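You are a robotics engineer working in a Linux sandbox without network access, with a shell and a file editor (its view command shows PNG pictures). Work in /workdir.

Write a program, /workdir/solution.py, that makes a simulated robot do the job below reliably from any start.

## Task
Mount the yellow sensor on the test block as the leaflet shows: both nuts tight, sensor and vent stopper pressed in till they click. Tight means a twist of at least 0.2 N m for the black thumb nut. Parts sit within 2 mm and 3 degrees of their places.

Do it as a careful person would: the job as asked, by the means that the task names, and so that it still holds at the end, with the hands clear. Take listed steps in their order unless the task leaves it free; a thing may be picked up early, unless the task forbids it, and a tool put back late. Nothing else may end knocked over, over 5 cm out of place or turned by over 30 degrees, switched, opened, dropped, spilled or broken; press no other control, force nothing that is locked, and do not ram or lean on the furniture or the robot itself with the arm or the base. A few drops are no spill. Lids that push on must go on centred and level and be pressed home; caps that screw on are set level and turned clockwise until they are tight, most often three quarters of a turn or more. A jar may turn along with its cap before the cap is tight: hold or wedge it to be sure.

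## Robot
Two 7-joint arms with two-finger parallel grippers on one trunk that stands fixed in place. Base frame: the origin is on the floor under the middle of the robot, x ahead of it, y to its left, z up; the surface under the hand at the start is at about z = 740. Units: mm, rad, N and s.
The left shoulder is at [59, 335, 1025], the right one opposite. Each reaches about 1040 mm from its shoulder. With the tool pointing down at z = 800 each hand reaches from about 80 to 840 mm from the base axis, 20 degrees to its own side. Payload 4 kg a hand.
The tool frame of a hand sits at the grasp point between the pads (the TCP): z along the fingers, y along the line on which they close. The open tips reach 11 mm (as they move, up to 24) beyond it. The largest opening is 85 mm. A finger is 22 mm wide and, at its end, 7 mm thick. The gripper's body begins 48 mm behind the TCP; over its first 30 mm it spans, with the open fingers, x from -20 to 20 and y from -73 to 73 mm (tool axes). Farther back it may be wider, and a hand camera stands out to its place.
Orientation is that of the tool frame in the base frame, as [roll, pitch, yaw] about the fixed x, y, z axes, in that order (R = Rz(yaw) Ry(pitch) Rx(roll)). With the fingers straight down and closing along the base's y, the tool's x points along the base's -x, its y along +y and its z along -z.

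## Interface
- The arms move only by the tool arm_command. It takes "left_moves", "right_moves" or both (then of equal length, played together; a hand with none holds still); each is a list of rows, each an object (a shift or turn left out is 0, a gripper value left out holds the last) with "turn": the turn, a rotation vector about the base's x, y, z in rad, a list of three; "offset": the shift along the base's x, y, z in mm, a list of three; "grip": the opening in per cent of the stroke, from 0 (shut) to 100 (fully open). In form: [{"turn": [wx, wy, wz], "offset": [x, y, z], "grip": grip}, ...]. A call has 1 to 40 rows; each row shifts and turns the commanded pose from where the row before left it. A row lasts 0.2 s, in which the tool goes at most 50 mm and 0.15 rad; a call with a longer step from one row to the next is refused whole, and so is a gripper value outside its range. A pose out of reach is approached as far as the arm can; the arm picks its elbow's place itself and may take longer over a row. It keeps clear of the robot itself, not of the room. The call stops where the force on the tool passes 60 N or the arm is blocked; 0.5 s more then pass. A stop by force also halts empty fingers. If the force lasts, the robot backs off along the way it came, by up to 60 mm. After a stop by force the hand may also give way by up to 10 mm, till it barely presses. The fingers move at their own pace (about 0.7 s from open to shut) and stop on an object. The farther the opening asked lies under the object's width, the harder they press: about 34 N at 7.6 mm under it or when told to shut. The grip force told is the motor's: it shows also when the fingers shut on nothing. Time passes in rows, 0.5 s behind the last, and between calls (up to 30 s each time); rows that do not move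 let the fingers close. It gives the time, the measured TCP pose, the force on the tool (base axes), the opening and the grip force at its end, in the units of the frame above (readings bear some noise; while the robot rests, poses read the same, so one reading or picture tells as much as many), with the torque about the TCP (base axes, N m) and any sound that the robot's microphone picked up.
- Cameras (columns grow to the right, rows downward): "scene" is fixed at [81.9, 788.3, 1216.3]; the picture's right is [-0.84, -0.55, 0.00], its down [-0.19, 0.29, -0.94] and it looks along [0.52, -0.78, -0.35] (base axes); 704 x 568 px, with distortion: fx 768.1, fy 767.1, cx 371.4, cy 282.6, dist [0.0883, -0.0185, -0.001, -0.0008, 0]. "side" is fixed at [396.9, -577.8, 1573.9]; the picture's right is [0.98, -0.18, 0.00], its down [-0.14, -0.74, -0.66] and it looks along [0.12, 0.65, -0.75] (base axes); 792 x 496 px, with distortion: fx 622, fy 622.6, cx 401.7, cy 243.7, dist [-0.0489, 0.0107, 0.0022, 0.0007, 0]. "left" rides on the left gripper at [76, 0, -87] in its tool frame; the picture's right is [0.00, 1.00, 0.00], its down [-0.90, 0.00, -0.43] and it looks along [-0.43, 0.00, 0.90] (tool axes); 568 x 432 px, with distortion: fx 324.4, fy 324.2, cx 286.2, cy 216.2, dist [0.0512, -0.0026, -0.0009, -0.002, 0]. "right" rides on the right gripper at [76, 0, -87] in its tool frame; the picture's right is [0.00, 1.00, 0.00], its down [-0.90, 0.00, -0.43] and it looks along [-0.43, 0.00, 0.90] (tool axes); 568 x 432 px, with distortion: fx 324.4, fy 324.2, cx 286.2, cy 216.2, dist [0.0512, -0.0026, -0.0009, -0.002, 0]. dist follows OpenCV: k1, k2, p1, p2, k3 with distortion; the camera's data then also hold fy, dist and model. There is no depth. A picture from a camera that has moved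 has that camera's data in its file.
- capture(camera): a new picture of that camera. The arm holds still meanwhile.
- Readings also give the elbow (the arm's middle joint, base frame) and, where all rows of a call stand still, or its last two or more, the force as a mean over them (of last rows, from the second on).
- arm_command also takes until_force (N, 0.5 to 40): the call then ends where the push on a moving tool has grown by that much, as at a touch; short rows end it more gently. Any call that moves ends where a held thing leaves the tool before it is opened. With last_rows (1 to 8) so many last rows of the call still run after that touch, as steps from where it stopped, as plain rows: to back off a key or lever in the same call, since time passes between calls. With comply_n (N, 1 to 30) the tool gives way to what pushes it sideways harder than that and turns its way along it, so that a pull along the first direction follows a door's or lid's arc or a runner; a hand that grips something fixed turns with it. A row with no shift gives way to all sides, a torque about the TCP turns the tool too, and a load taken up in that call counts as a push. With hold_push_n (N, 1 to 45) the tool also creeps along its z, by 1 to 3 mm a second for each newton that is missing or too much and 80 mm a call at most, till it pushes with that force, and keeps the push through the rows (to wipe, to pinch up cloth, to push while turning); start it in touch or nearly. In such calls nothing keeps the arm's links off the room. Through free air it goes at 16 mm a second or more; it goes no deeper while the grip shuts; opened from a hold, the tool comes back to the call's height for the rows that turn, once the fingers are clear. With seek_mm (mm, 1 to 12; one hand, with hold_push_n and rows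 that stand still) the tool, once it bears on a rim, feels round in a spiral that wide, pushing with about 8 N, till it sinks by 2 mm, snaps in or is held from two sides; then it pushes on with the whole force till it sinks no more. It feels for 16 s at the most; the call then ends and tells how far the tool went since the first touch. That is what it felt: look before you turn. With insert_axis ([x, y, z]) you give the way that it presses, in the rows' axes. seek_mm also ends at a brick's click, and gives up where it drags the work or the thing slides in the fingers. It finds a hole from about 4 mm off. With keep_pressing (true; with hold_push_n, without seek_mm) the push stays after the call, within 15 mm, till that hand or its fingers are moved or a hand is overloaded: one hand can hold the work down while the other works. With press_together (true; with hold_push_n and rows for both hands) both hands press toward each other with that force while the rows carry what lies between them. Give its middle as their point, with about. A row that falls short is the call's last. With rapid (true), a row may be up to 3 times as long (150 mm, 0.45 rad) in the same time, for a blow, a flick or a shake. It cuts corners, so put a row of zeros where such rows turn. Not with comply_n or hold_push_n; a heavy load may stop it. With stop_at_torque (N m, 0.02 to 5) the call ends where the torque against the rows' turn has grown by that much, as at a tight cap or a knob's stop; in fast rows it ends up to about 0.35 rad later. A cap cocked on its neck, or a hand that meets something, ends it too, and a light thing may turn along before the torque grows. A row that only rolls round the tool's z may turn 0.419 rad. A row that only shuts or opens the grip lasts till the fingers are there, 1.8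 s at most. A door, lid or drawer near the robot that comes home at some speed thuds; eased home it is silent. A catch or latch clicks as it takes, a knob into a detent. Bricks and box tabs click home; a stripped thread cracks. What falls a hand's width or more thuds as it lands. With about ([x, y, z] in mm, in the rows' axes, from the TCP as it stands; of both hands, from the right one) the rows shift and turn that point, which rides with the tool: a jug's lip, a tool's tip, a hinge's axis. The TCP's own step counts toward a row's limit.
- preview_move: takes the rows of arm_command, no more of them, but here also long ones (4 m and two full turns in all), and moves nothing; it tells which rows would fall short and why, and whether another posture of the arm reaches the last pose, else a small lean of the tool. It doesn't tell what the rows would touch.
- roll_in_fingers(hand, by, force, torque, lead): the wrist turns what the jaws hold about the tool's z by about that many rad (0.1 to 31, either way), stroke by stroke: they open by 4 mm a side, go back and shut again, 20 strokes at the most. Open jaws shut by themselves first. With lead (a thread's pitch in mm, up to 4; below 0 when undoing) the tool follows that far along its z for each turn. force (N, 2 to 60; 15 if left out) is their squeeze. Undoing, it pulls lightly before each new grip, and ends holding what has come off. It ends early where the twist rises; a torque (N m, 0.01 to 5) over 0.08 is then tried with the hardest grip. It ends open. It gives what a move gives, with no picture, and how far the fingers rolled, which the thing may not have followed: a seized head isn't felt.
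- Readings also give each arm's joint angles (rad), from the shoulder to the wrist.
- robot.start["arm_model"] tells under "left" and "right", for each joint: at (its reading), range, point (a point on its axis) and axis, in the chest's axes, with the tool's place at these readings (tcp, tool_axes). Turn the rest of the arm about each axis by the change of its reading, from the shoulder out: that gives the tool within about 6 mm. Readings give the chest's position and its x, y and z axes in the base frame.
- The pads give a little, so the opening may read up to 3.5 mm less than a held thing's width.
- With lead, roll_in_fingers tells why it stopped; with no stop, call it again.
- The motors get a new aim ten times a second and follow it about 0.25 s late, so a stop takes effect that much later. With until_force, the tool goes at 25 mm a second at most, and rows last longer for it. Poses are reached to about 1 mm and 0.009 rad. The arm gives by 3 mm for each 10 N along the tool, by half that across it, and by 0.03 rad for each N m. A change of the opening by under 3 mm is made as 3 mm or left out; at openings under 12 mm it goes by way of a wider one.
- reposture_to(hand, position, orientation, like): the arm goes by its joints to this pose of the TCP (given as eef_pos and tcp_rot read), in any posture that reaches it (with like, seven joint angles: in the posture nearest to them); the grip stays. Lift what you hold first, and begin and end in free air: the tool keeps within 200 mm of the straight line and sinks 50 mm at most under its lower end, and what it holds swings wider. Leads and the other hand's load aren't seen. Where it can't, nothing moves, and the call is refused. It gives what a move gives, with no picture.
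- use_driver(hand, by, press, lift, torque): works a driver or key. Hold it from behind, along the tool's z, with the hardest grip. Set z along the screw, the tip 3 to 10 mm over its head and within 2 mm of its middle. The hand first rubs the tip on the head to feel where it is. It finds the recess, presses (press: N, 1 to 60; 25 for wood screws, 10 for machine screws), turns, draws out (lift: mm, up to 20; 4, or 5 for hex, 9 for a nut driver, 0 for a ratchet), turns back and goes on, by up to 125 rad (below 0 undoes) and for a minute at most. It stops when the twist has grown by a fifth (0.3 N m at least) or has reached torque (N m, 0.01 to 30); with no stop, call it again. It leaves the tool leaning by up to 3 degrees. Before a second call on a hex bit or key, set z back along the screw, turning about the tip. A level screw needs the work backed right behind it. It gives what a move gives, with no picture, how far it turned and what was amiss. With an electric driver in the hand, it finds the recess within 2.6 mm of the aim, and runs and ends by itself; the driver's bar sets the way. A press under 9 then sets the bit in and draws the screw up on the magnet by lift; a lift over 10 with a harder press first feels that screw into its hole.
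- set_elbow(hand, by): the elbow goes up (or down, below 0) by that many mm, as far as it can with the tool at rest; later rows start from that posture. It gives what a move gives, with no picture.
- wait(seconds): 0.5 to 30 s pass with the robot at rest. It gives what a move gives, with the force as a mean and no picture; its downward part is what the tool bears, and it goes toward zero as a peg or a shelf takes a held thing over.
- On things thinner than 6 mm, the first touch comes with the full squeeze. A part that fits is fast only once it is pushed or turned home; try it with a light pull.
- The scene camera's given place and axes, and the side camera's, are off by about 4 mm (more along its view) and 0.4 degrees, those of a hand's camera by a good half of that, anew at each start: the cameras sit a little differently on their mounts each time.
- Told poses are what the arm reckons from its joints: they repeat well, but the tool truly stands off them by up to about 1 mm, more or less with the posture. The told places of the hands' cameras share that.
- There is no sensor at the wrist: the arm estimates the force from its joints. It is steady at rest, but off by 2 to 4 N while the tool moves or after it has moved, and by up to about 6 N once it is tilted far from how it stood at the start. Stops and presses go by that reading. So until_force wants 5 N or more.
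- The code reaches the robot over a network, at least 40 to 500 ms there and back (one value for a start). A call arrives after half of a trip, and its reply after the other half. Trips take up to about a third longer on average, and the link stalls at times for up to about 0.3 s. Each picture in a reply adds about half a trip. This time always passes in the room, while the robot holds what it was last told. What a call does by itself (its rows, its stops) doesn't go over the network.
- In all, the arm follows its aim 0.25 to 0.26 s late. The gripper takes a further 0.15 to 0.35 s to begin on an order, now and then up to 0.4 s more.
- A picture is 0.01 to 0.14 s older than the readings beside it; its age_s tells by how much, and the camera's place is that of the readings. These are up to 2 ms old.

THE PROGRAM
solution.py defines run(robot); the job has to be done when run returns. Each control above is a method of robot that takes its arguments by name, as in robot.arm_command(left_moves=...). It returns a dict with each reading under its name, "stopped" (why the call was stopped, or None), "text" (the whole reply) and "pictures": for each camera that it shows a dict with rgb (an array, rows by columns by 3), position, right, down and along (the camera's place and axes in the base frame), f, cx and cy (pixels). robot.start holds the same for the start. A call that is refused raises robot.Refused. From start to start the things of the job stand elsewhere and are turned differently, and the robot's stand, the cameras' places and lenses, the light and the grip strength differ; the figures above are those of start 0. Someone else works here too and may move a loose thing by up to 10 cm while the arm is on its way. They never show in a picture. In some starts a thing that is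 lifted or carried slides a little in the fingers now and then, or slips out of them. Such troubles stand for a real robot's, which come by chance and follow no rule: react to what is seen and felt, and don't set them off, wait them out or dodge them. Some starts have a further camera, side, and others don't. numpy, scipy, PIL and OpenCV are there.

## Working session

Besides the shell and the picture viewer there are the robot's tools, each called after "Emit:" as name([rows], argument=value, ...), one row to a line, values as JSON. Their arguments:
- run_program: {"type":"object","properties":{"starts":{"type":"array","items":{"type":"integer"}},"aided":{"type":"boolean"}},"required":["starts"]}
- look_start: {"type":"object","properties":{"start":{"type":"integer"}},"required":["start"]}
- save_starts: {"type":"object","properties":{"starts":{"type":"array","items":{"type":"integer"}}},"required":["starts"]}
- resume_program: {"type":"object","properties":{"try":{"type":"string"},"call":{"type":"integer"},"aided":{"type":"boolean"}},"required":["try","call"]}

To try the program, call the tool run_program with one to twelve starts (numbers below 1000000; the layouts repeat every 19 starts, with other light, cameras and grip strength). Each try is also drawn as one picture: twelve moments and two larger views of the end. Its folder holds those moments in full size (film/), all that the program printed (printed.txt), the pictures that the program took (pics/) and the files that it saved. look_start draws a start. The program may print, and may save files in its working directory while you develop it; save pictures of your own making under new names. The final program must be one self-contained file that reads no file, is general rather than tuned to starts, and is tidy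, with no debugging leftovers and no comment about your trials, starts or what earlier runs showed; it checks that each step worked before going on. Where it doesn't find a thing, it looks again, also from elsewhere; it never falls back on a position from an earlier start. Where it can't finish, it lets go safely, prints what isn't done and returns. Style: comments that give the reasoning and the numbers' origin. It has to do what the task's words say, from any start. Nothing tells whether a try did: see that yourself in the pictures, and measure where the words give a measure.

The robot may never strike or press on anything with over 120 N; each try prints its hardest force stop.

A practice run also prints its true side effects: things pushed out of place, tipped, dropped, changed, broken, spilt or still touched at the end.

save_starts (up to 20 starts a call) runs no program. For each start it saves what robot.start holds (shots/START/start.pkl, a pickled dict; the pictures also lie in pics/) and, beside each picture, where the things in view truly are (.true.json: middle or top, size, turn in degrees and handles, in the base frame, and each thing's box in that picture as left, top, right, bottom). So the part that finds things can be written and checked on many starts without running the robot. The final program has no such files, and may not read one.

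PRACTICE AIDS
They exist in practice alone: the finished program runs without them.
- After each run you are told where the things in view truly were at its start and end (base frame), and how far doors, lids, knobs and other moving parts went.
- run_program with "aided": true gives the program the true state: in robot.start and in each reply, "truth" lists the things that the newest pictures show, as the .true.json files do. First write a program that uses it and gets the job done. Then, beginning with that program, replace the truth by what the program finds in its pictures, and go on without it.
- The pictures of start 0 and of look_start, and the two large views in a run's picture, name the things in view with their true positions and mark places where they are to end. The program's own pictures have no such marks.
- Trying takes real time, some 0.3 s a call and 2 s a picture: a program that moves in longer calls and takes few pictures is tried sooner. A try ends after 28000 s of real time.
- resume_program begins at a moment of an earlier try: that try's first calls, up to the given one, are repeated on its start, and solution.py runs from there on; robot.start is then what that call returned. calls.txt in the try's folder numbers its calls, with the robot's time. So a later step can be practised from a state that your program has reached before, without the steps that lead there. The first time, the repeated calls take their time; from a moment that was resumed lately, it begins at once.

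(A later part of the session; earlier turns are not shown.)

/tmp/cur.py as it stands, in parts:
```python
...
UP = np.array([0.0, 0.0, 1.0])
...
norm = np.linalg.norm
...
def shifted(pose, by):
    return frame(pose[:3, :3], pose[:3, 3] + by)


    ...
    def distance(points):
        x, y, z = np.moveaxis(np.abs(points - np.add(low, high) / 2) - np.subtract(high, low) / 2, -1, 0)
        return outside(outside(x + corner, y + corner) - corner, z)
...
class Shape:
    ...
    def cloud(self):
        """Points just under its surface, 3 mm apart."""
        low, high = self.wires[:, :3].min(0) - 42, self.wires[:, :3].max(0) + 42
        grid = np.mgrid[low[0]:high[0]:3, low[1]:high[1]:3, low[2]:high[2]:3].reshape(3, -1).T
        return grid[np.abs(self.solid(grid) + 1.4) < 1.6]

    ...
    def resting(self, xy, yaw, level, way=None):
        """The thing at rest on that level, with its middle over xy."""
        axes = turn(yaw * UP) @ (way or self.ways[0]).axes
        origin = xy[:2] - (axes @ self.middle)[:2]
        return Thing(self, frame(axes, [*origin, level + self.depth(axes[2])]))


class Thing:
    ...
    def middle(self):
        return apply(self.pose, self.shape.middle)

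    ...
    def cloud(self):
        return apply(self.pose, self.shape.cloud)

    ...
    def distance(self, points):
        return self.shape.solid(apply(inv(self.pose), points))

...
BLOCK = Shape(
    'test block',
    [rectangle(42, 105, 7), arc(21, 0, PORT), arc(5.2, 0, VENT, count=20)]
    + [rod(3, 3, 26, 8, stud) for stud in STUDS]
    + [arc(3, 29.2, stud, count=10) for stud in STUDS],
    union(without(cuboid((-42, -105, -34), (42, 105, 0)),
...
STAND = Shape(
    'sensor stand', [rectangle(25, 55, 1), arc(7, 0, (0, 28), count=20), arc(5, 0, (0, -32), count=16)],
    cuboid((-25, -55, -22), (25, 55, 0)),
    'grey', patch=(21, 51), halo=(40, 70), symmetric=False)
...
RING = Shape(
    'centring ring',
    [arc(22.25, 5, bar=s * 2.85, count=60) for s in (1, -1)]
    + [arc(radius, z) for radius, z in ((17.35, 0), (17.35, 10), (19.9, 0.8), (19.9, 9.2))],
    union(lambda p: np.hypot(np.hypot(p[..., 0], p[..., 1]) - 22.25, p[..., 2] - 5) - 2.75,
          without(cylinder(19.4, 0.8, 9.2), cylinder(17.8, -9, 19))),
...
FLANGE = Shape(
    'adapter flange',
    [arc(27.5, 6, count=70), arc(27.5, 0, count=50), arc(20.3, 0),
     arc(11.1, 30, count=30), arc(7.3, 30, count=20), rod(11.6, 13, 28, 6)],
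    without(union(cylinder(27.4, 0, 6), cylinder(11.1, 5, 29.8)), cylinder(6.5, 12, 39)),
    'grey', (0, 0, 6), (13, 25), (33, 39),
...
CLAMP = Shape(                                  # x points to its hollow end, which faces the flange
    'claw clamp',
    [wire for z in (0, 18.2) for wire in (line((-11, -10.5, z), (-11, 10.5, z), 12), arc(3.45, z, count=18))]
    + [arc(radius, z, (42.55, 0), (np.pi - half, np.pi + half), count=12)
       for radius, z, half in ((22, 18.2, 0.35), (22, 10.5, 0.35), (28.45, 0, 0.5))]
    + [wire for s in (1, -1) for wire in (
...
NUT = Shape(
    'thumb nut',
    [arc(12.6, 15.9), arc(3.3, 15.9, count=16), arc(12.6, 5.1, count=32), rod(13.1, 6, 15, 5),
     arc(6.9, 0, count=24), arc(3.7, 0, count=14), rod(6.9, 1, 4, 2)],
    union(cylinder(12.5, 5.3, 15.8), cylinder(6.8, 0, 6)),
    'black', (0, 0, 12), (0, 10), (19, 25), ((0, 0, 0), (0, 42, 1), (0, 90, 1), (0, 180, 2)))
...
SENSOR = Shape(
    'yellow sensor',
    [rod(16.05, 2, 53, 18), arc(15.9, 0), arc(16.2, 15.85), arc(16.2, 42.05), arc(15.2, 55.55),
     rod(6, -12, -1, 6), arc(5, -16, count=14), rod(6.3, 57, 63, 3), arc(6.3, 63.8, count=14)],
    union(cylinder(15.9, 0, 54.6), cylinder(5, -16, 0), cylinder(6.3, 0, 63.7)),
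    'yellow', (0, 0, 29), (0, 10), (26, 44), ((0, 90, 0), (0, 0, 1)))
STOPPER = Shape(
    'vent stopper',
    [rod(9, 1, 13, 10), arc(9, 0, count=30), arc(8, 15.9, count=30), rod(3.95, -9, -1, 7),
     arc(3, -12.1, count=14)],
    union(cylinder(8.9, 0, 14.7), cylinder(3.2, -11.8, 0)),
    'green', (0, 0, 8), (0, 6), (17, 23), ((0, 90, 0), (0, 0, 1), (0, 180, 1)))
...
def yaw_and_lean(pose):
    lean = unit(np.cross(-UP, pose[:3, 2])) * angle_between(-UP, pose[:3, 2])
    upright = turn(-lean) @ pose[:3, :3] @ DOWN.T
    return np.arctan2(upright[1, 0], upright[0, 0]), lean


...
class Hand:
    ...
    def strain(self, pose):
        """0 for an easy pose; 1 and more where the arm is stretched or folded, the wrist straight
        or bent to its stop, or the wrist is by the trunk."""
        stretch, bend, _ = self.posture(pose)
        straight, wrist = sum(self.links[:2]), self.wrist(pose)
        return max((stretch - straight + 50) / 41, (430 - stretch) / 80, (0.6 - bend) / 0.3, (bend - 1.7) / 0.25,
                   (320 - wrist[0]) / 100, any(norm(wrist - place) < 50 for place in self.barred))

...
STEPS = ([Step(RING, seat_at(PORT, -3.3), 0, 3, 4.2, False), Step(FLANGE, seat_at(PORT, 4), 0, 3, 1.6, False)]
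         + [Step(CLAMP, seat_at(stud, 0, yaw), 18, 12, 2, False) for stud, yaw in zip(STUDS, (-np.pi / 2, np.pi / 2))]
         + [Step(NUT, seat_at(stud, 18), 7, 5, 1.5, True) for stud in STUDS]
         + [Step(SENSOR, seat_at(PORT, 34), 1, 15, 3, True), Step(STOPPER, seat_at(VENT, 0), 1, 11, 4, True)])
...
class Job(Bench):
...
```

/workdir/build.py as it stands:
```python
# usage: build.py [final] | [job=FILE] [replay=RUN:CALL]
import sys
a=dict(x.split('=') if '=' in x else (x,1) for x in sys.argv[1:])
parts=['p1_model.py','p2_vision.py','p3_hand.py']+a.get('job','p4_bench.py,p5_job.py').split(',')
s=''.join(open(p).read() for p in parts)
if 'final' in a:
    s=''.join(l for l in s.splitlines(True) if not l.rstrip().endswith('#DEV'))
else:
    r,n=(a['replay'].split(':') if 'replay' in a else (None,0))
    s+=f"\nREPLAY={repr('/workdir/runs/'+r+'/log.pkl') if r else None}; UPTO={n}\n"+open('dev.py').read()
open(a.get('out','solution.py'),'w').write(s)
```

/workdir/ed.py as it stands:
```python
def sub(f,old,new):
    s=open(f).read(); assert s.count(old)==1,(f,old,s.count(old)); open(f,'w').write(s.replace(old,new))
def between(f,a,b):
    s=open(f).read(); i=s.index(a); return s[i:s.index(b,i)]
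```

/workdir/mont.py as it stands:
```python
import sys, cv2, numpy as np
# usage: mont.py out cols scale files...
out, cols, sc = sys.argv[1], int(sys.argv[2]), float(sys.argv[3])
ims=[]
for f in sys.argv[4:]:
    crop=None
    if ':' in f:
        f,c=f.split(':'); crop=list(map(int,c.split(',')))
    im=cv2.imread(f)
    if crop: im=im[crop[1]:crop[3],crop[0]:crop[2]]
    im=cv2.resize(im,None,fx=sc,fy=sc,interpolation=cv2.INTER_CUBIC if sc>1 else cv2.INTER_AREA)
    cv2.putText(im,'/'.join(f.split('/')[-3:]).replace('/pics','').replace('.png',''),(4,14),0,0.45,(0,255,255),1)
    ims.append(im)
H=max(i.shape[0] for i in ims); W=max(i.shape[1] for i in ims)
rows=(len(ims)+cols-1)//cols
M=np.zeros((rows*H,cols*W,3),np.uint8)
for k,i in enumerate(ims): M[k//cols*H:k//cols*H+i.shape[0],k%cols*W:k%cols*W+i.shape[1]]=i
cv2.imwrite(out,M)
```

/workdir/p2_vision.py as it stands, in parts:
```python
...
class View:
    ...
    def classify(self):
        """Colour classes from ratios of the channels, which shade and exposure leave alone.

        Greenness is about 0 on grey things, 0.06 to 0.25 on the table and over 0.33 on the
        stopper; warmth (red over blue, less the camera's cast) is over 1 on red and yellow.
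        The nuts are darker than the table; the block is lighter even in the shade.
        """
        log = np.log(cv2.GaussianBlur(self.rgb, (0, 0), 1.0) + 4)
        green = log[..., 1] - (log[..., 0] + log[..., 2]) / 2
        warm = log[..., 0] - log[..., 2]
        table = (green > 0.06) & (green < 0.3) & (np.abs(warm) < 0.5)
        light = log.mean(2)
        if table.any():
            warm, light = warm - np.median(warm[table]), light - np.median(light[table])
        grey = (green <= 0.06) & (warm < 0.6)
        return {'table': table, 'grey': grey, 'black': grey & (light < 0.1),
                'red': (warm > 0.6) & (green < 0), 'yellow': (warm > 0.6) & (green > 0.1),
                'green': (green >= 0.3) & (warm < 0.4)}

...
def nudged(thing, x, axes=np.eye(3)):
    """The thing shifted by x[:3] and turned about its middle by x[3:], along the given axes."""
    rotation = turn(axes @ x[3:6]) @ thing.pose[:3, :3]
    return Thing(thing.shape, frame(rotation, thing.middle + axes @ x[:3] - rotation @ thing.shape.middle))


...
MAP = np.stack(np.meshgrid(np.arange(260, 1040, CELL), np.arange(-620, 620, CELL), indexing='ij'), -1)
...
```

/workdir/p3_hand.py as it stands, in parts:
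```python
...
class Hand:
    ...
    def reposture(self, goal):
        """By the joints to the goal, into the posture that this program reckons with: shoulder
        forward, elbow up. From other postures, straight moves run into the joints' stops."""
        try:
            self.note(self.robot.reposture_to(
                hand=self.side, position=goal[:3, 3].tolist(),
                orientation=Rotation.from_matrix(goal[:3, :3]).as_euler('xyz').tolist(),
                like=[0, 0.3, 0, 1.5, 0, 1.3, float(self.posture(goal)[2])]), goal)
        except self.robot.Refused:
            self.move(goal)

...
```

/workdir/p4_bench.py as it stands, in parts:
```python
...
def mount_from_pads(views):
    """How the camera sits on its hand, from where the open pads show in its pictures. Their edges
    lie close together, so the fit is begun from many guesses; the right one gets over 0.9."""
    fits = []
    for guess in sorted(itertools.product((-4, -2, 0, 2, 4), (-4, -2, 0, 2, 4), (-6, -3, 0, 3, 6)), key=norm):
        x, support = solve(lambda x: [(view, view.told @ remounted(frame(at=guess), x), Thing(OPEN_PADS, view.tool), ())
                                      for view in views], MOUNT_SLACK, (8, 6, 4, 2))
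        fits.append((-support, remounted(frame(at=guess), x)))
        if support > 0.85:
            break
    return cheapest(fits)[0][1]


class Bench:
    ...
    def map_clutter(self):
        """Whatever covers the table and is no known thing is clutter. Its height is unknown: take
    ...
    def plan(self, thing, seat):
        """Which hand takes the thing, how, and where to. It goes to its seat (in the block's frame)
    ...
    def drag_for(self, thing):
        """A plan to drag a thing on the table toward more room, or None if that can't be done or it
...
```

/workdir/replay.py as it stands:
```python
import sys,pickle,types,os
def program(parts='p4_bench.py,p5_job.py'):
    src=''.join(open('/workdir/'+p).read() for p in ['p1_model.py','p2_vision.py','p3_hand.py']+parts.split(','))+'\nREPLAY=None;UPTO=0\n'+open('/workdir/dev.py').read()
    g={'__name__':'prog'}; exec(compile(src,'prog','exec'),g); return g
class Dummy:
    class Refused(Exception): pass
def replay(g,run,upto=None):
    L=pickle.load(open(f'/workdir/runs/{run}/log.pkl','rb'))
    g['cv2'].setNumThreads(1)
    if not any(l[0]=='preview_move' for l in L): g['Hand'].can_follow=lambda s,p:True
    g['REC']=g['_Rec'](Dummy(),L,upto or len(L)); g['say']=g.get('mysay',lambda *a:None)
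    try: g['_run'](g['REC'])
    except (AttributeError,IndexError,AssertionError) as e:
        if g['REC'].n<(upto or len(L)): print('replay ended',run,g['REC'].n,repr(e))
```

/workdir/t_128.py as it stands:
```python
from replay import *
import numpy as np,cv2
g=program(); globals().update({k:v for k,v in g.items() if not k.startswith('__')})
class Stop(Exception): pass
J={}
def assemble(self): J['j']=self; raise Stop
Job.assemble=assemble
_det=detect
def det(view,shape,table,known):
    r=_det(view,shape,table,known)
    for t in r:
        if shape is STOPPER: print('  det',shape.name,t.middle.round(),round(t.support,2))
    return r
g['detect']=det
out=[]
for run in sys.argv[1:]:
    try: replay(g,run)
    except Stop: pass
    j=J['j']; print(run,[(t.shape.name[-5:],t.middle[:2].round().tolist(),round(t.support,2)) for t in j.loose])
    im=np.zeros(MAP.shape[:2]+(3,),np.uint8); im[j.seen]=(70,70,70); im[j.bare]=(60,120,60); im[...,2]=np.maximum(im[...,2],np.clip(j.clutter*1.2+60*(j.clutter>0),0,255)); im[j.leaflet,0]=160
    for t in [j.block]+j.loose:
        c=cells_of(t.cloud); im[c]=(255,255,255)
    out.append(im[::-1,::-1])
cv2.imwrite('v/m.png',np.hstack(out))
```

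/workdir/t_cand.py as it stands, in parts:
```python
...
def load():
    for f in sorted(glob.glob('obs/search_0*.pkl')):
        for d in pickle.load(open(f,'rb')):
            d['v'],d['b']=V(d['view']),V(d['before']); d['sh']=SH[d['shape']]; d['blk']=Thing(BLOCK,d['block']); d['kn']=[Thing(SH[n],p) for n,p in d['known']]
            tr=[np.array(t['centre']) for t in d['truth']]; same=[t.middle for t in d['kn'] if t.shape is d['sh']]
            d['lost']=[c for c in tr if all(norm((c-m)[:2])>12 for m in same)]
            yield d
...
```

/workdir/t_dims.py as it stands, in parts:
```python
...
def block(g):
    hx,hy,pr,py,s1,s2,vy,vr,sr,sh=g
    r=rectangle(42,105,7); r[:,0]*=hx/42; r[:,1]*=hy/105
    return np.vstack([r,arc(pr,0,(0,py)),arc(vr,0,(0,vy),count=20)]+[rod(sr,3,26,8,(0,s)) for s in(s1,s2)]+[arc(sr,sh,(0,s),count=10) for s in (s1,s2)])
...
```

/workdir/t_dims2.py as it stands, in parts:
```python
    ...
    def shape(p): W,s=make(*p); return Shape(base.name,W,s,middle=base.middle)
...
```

View /workdir/v/m.png

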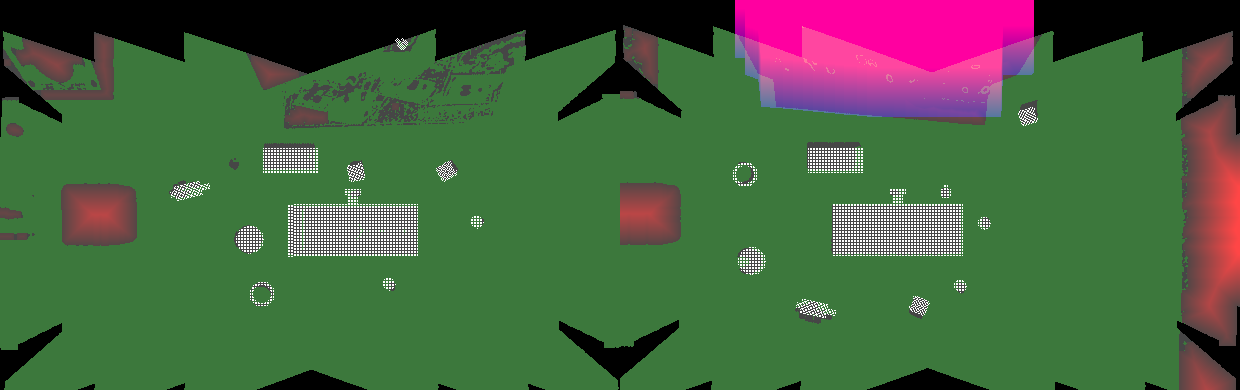

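```bash
cd /workdir; cat > t_cast.py <<'E'
import glob,cv2,numpy as np,json
rows=[]; seen=set()
for d in sorted(glob.glob('runs/0[456]*_start*')):
    s=int(d.split('start')[1])
    if s in seen: continue
    for side in ('left','right'):
        fs=[f for f in sorted(glob.glob(d+f'/pics/*_{side}.png')) if '000_' not in f][:3]
        if len(fs)<3: continue
        seen.add(s)
        log=np.vstack([np.log(cv2.GaussianBlur(cv2.imread(f)[:260,:,::-1].astype(np.float32),(0,0),1)+4) for f in fs])
        g=log[...,1]-(log[...,0]+log[...,2])/2; w=log[...,0]-log[...,2]; l=log.mean(2)
        t=(g>0.06)&(g<0.3)&(abs(w)<0.5)
        gt,wt,lt=np.median(g[t]),np.median(w[t]),np.median(l[t])
        white=(l>lt+0.35)&(abs(w-wt)<0.4)&(g<gt-0.04)
        rows.append((np.median(g[white]),s,side,gt,*np.percentile(g[t],[3,97]),np.percentile(g[white],90),gt-np.median(g[white]),np.median(w[white])-wt,np.exp(lt),np.median(l[white])-lt,np.percentile(l[t],97)-lt))
rows.sort(reverse=True); print(len(rows)); print('g_white start side g_table p3 p97 white_p90 diff dwarm L dlight tab_l97')
for r in rows[:14]+rows[-6:]: print(' '.join(f'{x:6.3f}' if isinstance(x,(float,np.floating)) else f'{x!s:>5}' for x in r))
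a=np.array([r[3:] for r in rows]); print(np.round(np.percentile(a,[0,5,50,95,100],axis=0),3))
E
python3 t_cast.py; grep -n "colours\[" p?_*.py
```

```text
146
g_white start side g_table p3 p97 white_p90 diff dwarm L dlight tab_l97
 0.058   128 right  0.181  0.062  0.218  0.067  0.124  0.120 116.310  0.664  0.573
 0.051   113 right  0.177  0.129  0.215  0.058  0.127  0.069 114.075  0.682  0.165
 0.041   109  left  0.172  0.118  0.209  0.047  0.131  0.141 108.763  0.619  0.276
 0.040   111  left  0.173  0.129  0.209  0.050  0.133  0.135 87.514  0.698  0.243
 0.035   132 right  0.159  0.123  0.199  0.044  0.124  0.138 95.415  0.691  0.184
 0.032    37  left  0.171  0.128  0.207  0.044  0.139  0.089 102.650  0.728  0.169
 0.032    35 right  0.157  0.114  0.195  0.040  0.125  0.111 113.084  0.686  0.225
 0.031   126 right  0.165  0.128  0.207  0.041  0.133  0.090 106.315  0.638  0.249
 0.031    41  left  0.157  0.109  0.189  0.039  0.126  0.146 101.242  0.775  0.253
 0.031   111 right  0.160  0.122  0.200  0.042  0.129  0.135 92.624  0.679  0.232
 0.030    42 right  0.167  0.128  0.210  0.045  0.138  0.069 97.640  0.834  0.234
 0.029    38 right  0.163  0.121  0.203  0.042  0.133  0.072 108.619  0.700  0.238
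 0.029   122 right  0.155  0.116  0.197  0.038  0.126  0.141 89.367  0.681  0.264
 0.029    42  left  0.162  0.116  0.198  0.039  0.133  0.141 94.337  0.722  0.222
-0.001   116 right  0.123  0.089  0.163  0.007  0.124  0.134 91.579  0.731  0.242
-0.002   120 right  0.135  0.100  0.179  0.010  0.137  0.088 81.866  0.719  0.177
-0.003    31  left  0.128  0.087  0.163  0.007  0.131  0.144 94.222  0.701  0.297
-0.005   106  left  0.128  0.090  0.166  0.006  0.132  0.073 92.436  0.755  0.246
-0.005    36  left  0.128  0.092  0.168  0.003  0.133  0.095 98.824  0.578  0.187
-0.010   112 right  0.120  0.086  0.158  0.003  0.130  0.084 113.050  0.557  0.166
[[ 1.20000e-01  6.20000e-02  1.58000e-01  3.00000e-03  1.20000e-01
  -1.00000e-03  8.03980e+01  4.99000e-01  1.46000e-01]
 [ 1.28000e-01  9.00000e-02  1.66000e-01  8.00000e-03  1.24000e-01
   6.60000e-02  8.71110e+01  6.11000e-01  1.64000e-01]
 [ 1.46000e-01  1.06000e-01  1.83000e-01  2.40000e-02  1.32000e-01
   1.01000e-01  1.00296e+02  7.06000e-01  2.18000e-01]
 [ 1.64000e-01  1.23000e-01  2.04000e-01  4.20000e-02  1.41000e-01
   1.50000e-01  1.20689e+02  7.75000e-01  2.92000e-01]
 [ 1.81000e-01  1.29000e-01  2.18000e-01  6.70000e-02  1.58000e-01
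   1.64000e-01  1.34667e+02  8.80000e-01  5.73000e-01]]
p2_vision.py:70:        return sample(self.colours[thing.shape.colour].astype(np.float32), self.project(cloud)[None]).mean()
p2_vision.py:259:        view, (view.colours[shape.colour] & open_to_view, view.colours['table'] & open_to_view, open_to_view),
p2_vision.py:377:    fresh = (differs | before.colours['table']) & view.colours[shape.colour] & (view.clear > 0) & ~view.cover(alike)
p4_bench.py:309:        bare, shown = from_above(view, (view.colours['table'] & (view.clear > 0), view.clear), self.table(hand))
```

```bash
cd /workdir; mkdir -p old6; cp p?_*.py old6/; cp runs/063_start133/solution.py old6/solution_final.py
python3 - <<'E'
from ed import sub
sub('p2_vision.py','''        Greenness is about 0 on grey things, 0.06 to 0.25 on the table and over 0.33 on the
        stopper; warmth (red over blue, less the camera's cast) is over 1 on red and yellow.
        The nuts are darker than the table; the block is lighter even in the shade.
''','''        The camera's cast is taken off by the table's colour. Greenness is then about 0.015 on
        grey and white things, 0.145 on the table and over 0.33 on the stopper; warmth (red over
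        blue) is over 1 on red and yellow. The nuts are darker than the table; the block is
        lighter even in the shade.
''')
sub('p2_vision.py','''        table = (green > 0.06) & (green < 0.3) & (np.abs(warm) < 0.5)
        light = log.mean(2)
        if table.any():
            warm, light = warm - np.median(warm[table]), light - np.median(light[table])
''','''        light = log.mean(2)
        surely = (green > 0.09) & (green < 0.3) & (np.abs(warm) < 0.5)      # a cast adds up to 0.06
        if surely.any():
            green, warm, light = (image - np.median(image[surely]) for image in (green, warm, light))
            green += 0.145
        table = (green > 0.06) & (green < 0.3) & (np.abs(warm) < 0.5)
''')
E
python3 t_128.py 064_start128 064_start126 064_start130; cat t_moved.py
```

```text
  det vent stopper [708. 148. 750.] 0.6
064_start128 [('ensor', [658.0, 245.0], 0.81), ('stand', [720.0, 40.0], 0.97), (' ring', [452.0, 96.0], 0.76), ('lange', [561.0, 120.0], 0.72), ('opper', [708.0, 148.0], 0.6), ('clamp', [695.0, -92.0], 0.9), ('clamp', [697.0, -273.0], 0.92), ('b nut', [596.0, -334.0], 0.79), ('b nut', [472.0, -157.0], 0.82)]
  det vent stopper [652. -32. 750.] 0.69
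064_start126 [('ensor', [424.0, 233.0], 0.7), (' ring', [691.0, 370.0], 0.85), ('lange', [518.0, 356.0], 0.76), ('stand', [720.0, 189.0], 0.95), ('clamp', [429.0, 21.0], 0.84), ('opper', [652.0, -32.0], 0.69), ('b nut', [468.0, -61.0], 0.79), ('b nut', [593.0, -109.0], 0.72), ('clamp', [807.0, -196.0], 0.9)]
064_start130 [('ensor', [381.0, 275.0], 0.7), (' ring', [687.0, 396.0], 0.77), ('stand', [719.0, 190.0], 0.88), ('lange', [687.0, 70.0], 0.84), ('b nut', [678.0, -113.0], 0.73), ('clamp', [469.0, -232.0], 0.85), ('clamp', [672.0, -294.0], 0.72), ('b nut', [657.0, -214.0], 0.72), ('opper', [516.0, 168.0], 0.6)]
import pickle,sys,numpy as np
for run in sys.argv[1:]:
    log=pickle.load(open(f'runs/{run}/log.pkl','rb')); last={}
    for n,(name,k,r) in enumerate(log):
        for t in r.get('truth',[]):
            if any(w in t['name'] for w in ('leaflet','stand','tray','plate','stator','dome','filter')):
                key=t['name']; c=np.array(t['centre'])
                if key in last and np.linalg.norm(c-last[key][1])>2 and np.linalg.norm(c-last[key][1])<200:
                    print(run,key,last[key][0],last[key][1],'->',n,c,t['yaw'],name,r.get('left_eef_pos'),r.get('right_eef_pos'))
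                last[key]=(n,c)
```

View /workdir/v/m.png

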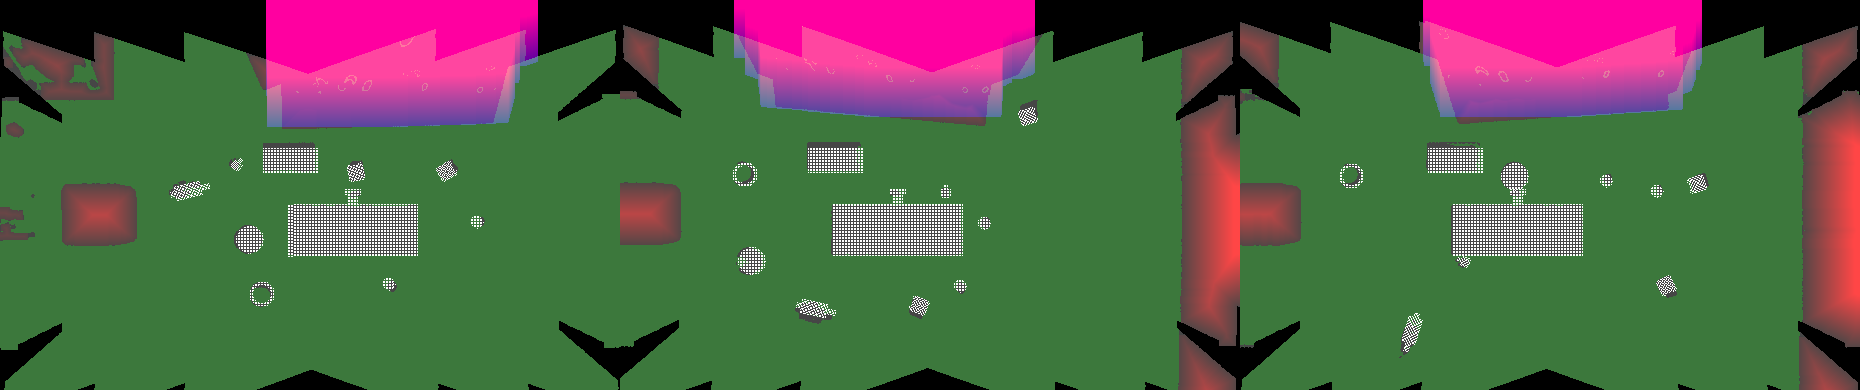

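```bash
cd /workdir; cat > t_mc0.py <<'E'
# store the state after the survey for each layout
from replay import *
import numpy as np,glob,multiprocessing as mp
def one(d):
    g=program(); J={}
    class Stop(Exception): pass
    def assemble(self): J['j']=self; raise Stop
    g['Job'].assemble=assemble
    try: replay(g,d)
    except Stop: pass
    if 'j' not in J: return None
    j=J['j']; L=g['REC'].log
    lf=[t for l in L for t in l[2].get('truth',[]) if 'leaflet' in t['name']][:1]
    st={k:v for k,v in g['REC'].start.items() if k!='pictures'}
    return dict(run=d,start=st,block=j.block.pose,loose=[(t.shape.name,t.pose) for t in j.loose],bare=j.bare,seen=j.seen,leaf=lf,
                hands=[(h.pose,h.joints,h.block is not None) for h in j.hands])
runs={}
for f in sorted(glob.glob('runs/0[3456]*/log.pkl')):
    d=f.split('/')[1]; s=int(d.split('start')[1])
    if int(d[:3])>=35 and open(f'runs/{d}/calls.txt').readline().split()[-1]=='reposture_to': runs[s%19]=d
print(runs)
with mp.Pool(2) as p: R=[r for r in p.map(one,list(runs.values())) if r]
pickle.dump(R,open('obs/surveys.pkl','wb'))
for r in R: print(r['run'],len(r['loose']),r['block'][:3,3].round(),[(t['centre'],t['size'],t['yaw'],t.get('tilt')) for t in r['leaf']])
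E
time python3 t_mc0.py; grep -il leaflet shots/*/pics/*.true.json | wc -l; python3 - <<'E'
import json,glob
for s in range(1000,1020):
    T={}
    for f in glob.glob(f'/workdir/shots/{s}/**/*.true.json',recursive=True):
        j=json.load(open(f)); j=j if isinstance(j,list) else j.get('things',j)
        for t in j:
            if 'leaflet' in t['name'] or 'stand' in t['name']: T[t['name']]=(t.get('centre'),t.get('size'),t.get('yaw'))
    print(s%19,T)
E
```

```text
{8: '061_start103', 9: '036_start28', 10: '059_start86', 12: '064_start126', 13: '041_start32', 14: '064_start128', 15: '042_start34', 16: '064_start130', 17: '041_start36', 18: '043_start37', 0: '043_start38', 1: '059_start77', 2: '043_start40', 3: '043_start41', 4: '059_start80', 7: '059_start83'}
061_start103 9 [581. -86. 776.] [([898.0, -97.0, 873.0], [420.0, 193.0, 265.0], -94.0, 0)]
036_start28 9 [580.  16. 775.] [([909.0, -26.0, 873.0], [420.0, 193.0, 265.0], -90.0, 0)]
059_start86 9 [581.  14. 774.] [([889.0, 62.0, 873.0], [420.0, 193.0, 265.0], -88.0, 0)]
064_start126 9 [580.  64. 775.] [([899.0, 89.0, 873.0], [420.0, 193.0, 265.0], -95.0, 0)]
041_start32 9 [630. -35. 774.] [([935.0, -73.0, 873.0], [420.0, 193.0, 265.0], -86.0, 0)]
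064_start128 9 [579. -86. 775.] [([880.0, -151.0, 873.0], [420.0, 193.0, 265.0], -88.0, 0)]
064_start130 9 [580.  65. 775.] [([900.0, -22.0, 873.0], [420.0, 193.0, 265.0], -86.0, 0)]
041_start36 9 [682.  65. 775.] [([966.0, 61.0, 873.0], [420.0, 193.0, 265.0], -92.0, 0)]
043_start37 9 [629.  65. 775.] [([929.0, -69.0, 873.0], [420.0, 193.0, 265.0], -86.0, 0)]
043_start38 9 [629. 115. 775.] [([959.0, 80.0, 873.0], [420.0, 193.0, 265.0], -90.0, 0)]
059_start77 9 [630.  67. 774.] [([967.0, 11.0, 873.0], [420.0, 193.0, 265.0], -93.0, 0)]
043_start40 9 [581. -34. 775.] [([911.0, -36.0, 873.0], [420.0, 193.0, 265.0], -91.0, 0)]
043_start41 9 [580. 115. 775.] [([871.0, 153.0, 873.0], [420.0, 193.0, 265.0], -88.0, 0)]
059_start80 9 [579.  65. 775.] [([921.0, 112.0, 873.0], [420.0, 193.0, 265.0], -90.0, 0)]
059_start83 9 [ 582. -133.  775.] [([917.0, -183.0, 873.0], [420.0, 193.0, 265.0], -92.0, 0)]
8
12 {}
13 {'sensor stand': ([770.0, 90.0, 751.0], [110.0, 50.0, 22.0], -90.0)}
14 {'sensor stand': ([720.0, 40.0, 751.0], [110.0, 50.0, 22.0], -90.0), 'sensor leaflet': ([880.0, -152.0, 873.0], [420.0, 193.0, 265.0], -88.0)}
15 {'sensor stand': ([720.0, 190.0, 751.0], [110.0, 50.0, 22.0], -90.0)}
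16 {'sensor stand': ([720.0, 190.0, 751.0], [110.0, 50.0, 22.0], -90.0)}
17 {'sensor stand': ([820.0, 190.0, 751.0], [110.0, 50.0, 22.0], -90.0)}
18 {'sensor stand': ([770.0, 190.0, 751.0], [110.0, 50.0, 22.0], -90.0)}
0 {}
1 {'sensor stand': ([770.0, 190.0, 751.0], [110.0, 50.0, 22.0], -90.0)}
2 {'sensor stand': ([720.0, 90.0, 751.0], [110.0, 50.0, 22.0], -90.0)}
3 {}
4 {}
5 {'sensor stand': ([770.0, 140.0, 751.0], [110.0, 50.0, 22.0], -90.0)}
6 {'sensor stand': ([770.0, 90.0, 751.0], [110.0, 50.0, 22.0], -90.0)}
7 {'sensor stand': ([720.0, -10.0, 751.0], [110.0, 50.0, 22.0], -90.0)}
8 {'sensor stand': ([720.0, 40.0, 751.0], [110.0, 50.0, 22.0], -90.0)}
9 {'sensor stand': ([720.0, 140.0, 751.0], [110.0, 50.0, 22.0], -90.0)}
10 {'sensor stand': ([693.0, 216.0, 751.0], [110.0, 50.0, 22.0], -97.0)}
11 {'sensor stand': ([720.0, 140.0, 751.0], [110.0, 50.0, 22.0], -90.0), 'sensor leaflet': ([915.0, -47.0, 873.0], [420.0, 193.0, 265.0], -90.0)}
12 {'sensor stand': ([720.0, 190.0, 751.0], [110.0, 50.0, 22.0], -90.0)}
real	3m29.338s
user	6m31.149s
sys	0m11.446s
```

```bash
cd /workdir; cat > t_mc1.py <<'E'
from replay import *
import numpy as np,multiprocessing as mp,time
g=program(); globals().update({k:v for k,v in g.items() if not k.startswith('__')}); g['say']=lambda *a:None; cv2.setNumThreads(1)
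SH={s.name:s for s in (RING,FLANGE,CLAMP,NUT,SENSOR,STOPPER,STAND)}
R=[r for r in pickle.load(open('obs/surveys.pkl','rb')) if r['leaf']]
def job(r):
    j=Job(types.SimpleNamespace(start=r['start'])); j.block=Thing(BLOCK,r['block']); j.bare,j.seen=r['bare'],r['seen']
    j.loose=[Thing(SH[n],p) for n,p in r['loose']]
    for h,(p,q,b) in zip(j.hands,r['hands']): h.pose=h.aim=p; h.joints=q; h.block=j.block if b else None
    j.map_clutter(); return j
def local(r,xy):
    t=r['leaf'][0]; a=np.radians(t['yaw']+90); d=xy-np.array(t['centre'][:2])
    return d[...,0]*np.cos(a)+d[...,1]*np.sin(a)+96.5, -d[...,0]*np.sin(a)+d[...,1]*np.cos(a)
def true_clutter(r,j,m):
    u,v=local(r,MAP); c=j.clutter*((u<-30)|(abs(v)>330))
    return np.maximum(c,((u>-m/2)&(abs(v)<210+m))*(15+1.43*np.clip(u,0,200)))
def seat(shape):
    s=[s for s in STEPS if s.shape is shape][-1]; return shifted(s.seat,s.proud*UP)
def can(j,t):
    if j.plan(t,seat(t.shape)): return 'plan'
    return 'drag' if j.drag_for(t) else 'NONE'
def mc(k):
    r=R[k]; j=job(r); rng=np.random.default_rng(k); out=[]; mine=j.clutter; true=true_clutter(r,j,10)
    for t in [t for t in j.loose if t.shape is not STAND]:
        p0=t.pose
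        for _ in range(8):
            a=rng.uniform(0,2*np.pi); t.pose=p0; t.pose=nudged(t,np.r_[rng.uniform(40,100)*np.array([np.cos(a),np.sin(a),0]),0,0,rng.uniform(-.4,.4)]).pose
            u,v=local(r,t.cloud[:,:2])
            if ((u>-10)&(abs(v)<220)).any() or min(o.distance(t.cloud).min() for o in j.loose+[j.block] if o is not t)<10: continue
            if t.middle[0]<730: out.append(('easy',)); continue
            j.clutter=mine; a=can(j,t); b=None
            if a=='NONE': j.clutter=true; b=can(j,t); print(r['run'],t.shape.name,t.middle.round(),np.round(local(r,t.middle[:2])),a,b,flush=True)
            out.append((a,b))
        t.pose=p0
    return out
if __name__=='__main__':
    r=[r for r in R if r['run']=='064_start126'][0]; j=job(r)
    t=max([t for t in j.loose if t.shape is CLAMP],key=lambda t:t.middle[0]); t.pose=CLAMP.resting(np.array([864,-153.]),np.radians(121),j.block.bottom).pose
    print('mine',can(j,t))
    for m in (20,10,5,0):
        j.clutter=true_clutter(r,j,m); p=j.plan(t,seat(CLAMP)); print(m,p and (p.cost,p.hold.width,np.degrees(norm(yaw_and_lean(p.pick)[1])),p.hand.strain(p.pick)))
    import collections
    with mp.Pool(2) as p: print(collections.Counter(x for o in p.map(mc,range(len(R)),1) for x in o))
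E
time timeout 400 python3 t_mc1.py
```

```text
mine NONE
20 None
10 None
5 None
0 (np.float64(4.768197793613822), 33.7, np.float64(59.99999999999997), np.float64(0.11199380620726082))
036_start28 yellow sensor [866. 253. 757.] [ 54. 279.] NONE plan
Counter({('easy',): 567, ('plan', None): 114, ('NONE', 'plan'): 1})
real	0m31.926s
user	0m56.322s
sys	0m0.569s
```

```bash
cd /workdir; R=runs/063_start130; sed -n 268,300p $R/calls.txt | paste - - -; grep -h rolled runs/05[2-9]*/trace.txt runs/06*/trace.txt | awk '{print $5}' | sort -n | uniq -c | sed -n '1,4p;$p'; ls $R/film;  python3 mont.py v/m.png 3 2.0 $R/pics/227_right.png:180,170,400,380 $R/pics/313_right.png:180,170,400,380 $R/pics/590_right.png:180,170,400,380
```

```text
268 621.5 s arm_command	269 622.7 s arm_command	270 622.8 s preview_move
271 626.0 s arm_command	272 626.1 s capture	273 627.8 s arm_command
274 629.6 s arm_command	275 630.4 s arm_command	276 631.5 s arm_command
277 633.3 s arm_command	278 634.5 s arm_command	279 635.2 s arm_command
280 636.0 s arm_command	281 637.8 s arm_command	282 639.5 s arm_command
283 647.6 s roll_in_fingers	284 650.6 s arm_command	285 685.0 s roll_in_fingers
286 688.4 s arm_command	287 697.3 s roll_in_fingers	288 700.3 s arm_command
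289 722.5 s roll_in_fingers	290 725.9 s arm_command	291 734.7 s roll_in_fingers
292 737.7 s arm_command	293 746.7 s roll_in_fingers	294 749.7 s arm_command
295 781.5 s roll_in_fingers	296 782.8 s arm_command	297 791.5 s roll_in_fingers
298 794.5 s arm_command	299 803.5 s roll_in_fingers	300 806.5 s arm_command
      1 37.1
      2 37.4
      5 37.6
     22 37.7
      1 39.2
00_0s.png
01_46s.png
02_111s.png
03_184s.png
04_262s.png
05_367s.png
06_581s.png
07_826s.png
08_1018s.png
09_1205s.png
10_1509s.png
11_1685s.png
```

View /workdir/v/m.png

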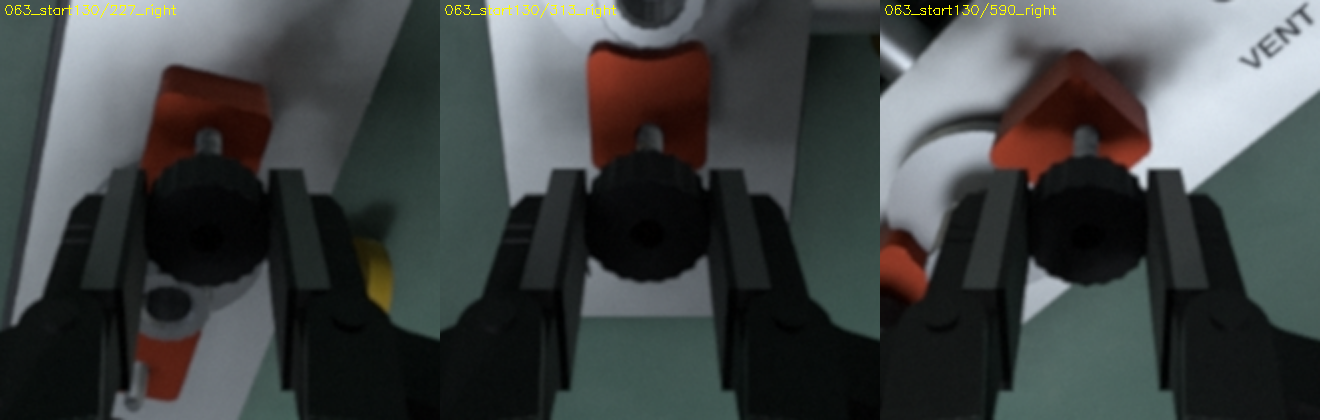

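```bash
cd /workdir; sed -n 196,212p runs/063_start130/calls.txt | paste - - -; cat > solution.py <<'E'
def run(robot):
    r = robot.start
    print({k: r[k] for k in ('time_s', 'right_eef_pos', 'right_width', 'right_grasp_force', 'right_contact_force', 'stopped')}, r.get('heard'))
    r = robot.capture(camera='right')
    print([(t['name'], t['centre'], t['tilt']) for t in r['truth'] if 'nut' in t['name']])
E
```

```text
196 310.4 s preview_move	197 313.7 s arm_command	198 313.7 s capture
199 314.8 s arm_command	200 316.8 s arm_command	201 320.7 s arm_command
202 321.9 s arm_command	203 323.0 s arm_command	204 324.4 s arm_command
205 326.2 s arm_command	206 334.0 s roll_in_fingers	207 336.9 s arm_command
208 344.9 s roll_in_fingers	209 348.1 s arm_command	210 356.1 s roll_in_fingers
211 359.1 s arm_command	212 366.6 s roll_in_fingers	
```

Emit:
resume_program(try="063_start130", call=276, aided=true)

```text
start 130: the program ran to its end; ended at 632 s after 1 calls; force stops 0; side effects: kf nut0 is still touched; picture: runs/065_start130/film.png
truly, at the start (base frame, mm): centring ring middle [687.0, 396.0, 745.0], turned -123.0 degrees; adapter flange middle [687.0, 70.0, 755.0], turned 89.0 degrees; claw clamp middle [672.0, -292.0, 749.0], turned -73.0 degrees; claw clamp middle [468.0, -232.0, 749.0], turned 26.0 degrees; black thumb nut middle [657.0, -214.0, 748.0], turned -21.0 degrees; black thumb nut middle [678.0, -112.0, 748.0], turned 174.0 degrees; yellow sensor middle [376.0, 277.0, 756.0], turned -17.0 degrees; vent stopper middle [518.0, 174.0, 749.0], turned -113.0 degrees
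truly, at the end (base frame, mm): centring ring middle [580.0, 80.0, 776.0], turned -138.0 degrees; adapter flange middle [580.0, 80.0, 793.0], turned 68.0 degrees; claw clamp middle [580.0, 45.0, 783.0], turned -90.0 degrees; claw clamp middle [580.0, 116.0, 783.0], turned 90.0 degrees; black thumb nut middle [581.0, 42.0, 811.0], turned -9.0 degrees; black thumb nut middle [580.0, 122.0, 800.0], turned -180.0 degrees; yellow sensor middle [376.0, 277.0, 756.0], turned -17.0 degrees; vent stopper middle [518.0, 174.0, 749.0], turned -113.0 degrees; sensor stand middle [720.0, 190.0, 751.0], turned -90.0 degrees; sensor leaflet middle [900.0, -22.0, 873.0], turned -86.0 degrees; red scrap tray middle [610.0, 560.0, 754.0], turned -90.0 degrees
{'time_s': 631.5, 'right_eef_pos': [581.4, 40.7, 831.5], 'right_width': 25.5, 'right_grasp_force': 21.2, 'right_contact_force': [-1.3, 1.7, 9.7], 'stopped': None} None
[('black thumb nut', [581.0, 42.0, 811.0], 8), ('black thumb nut', [580.0, 122.0, 800.0], 0)]
```

Emit:
resume_program(try="063_start130", call=282, aided=true)

```text
start 130: the program ran to its end; ended at 640 s after 1 calls; force stops 0; side effects: none; picture: runs/066_start130/film.png
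truly, at the start (base frame, mm): centring ring middle [687.0, 396.0, 745.0], turned -123.0 degrees; adapter flange middle [687.0, 70.0, 755.0], turned 89.0 degrees; claw clamp middle [672.0, -292.0, 749.0], turned -73.0 degrees; claw clamp middle [468.0, -232.0, 749.0], turned 26.0 degrees; black thumb nut middle [657.0, -214.0, 748.0], turned -21.0 degrees; black thumb nut middle [678.0, -112.0, 748.0], turned 174.0 degrees; yellow sensor middle [376.0, 277.0, 756.0], turned -17.0 degrees; vent stopper middle [518.0, 174.0, 749.0], turned -113.0 degrees
truly, at the end (base frame, mm): adapter flange middle [580.0, 80.0, 793.0], turned 68.0 degrees; claw clamp middle [580.0, 45.0, 783.0], turned -90.0 degrees; claw clamp middle [580.0, 116.0, 783.0], turned 90.0 degrees; black thumb nut middle [581.0, 50.0, 805.0], turned -28.0 degrees; black thumb nut middle [580.0, 122.0, 800.0], turned -180.0 degrees; yellow sensor middle [376.0, 277.0, 756.0], turned -17.0 degrees; vent stopper middle [518.0, 174.0, 749.0], turned -113.0 degrees; sensor stand middle [720.0, 190.0, 751.0], turned -90.0 degrees; sensor leaflet middle [900.0, -22.0, 873.0], turned -86.0 degrees; red scrap tray middle [610.0, 560.0, 754.0], turned -90.0 degrees
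{'time_s': 639.5, 'right_eef_pos': [582.4, 39.2, 824.9], 'right_width': 35.7, 'right_grasp_force': 0.0, 'right_contact_force': [-0.6, 0.6, 1.5], 'stopped': None} None
[('black thumb nut', [581.0, 50.0, 805.0], 90), ('black thumb nut', [580.0, 122.0, 800.0], 0)]
```

```bash
cd /workdir; python3 build.py final
```

```text
(no output)
```

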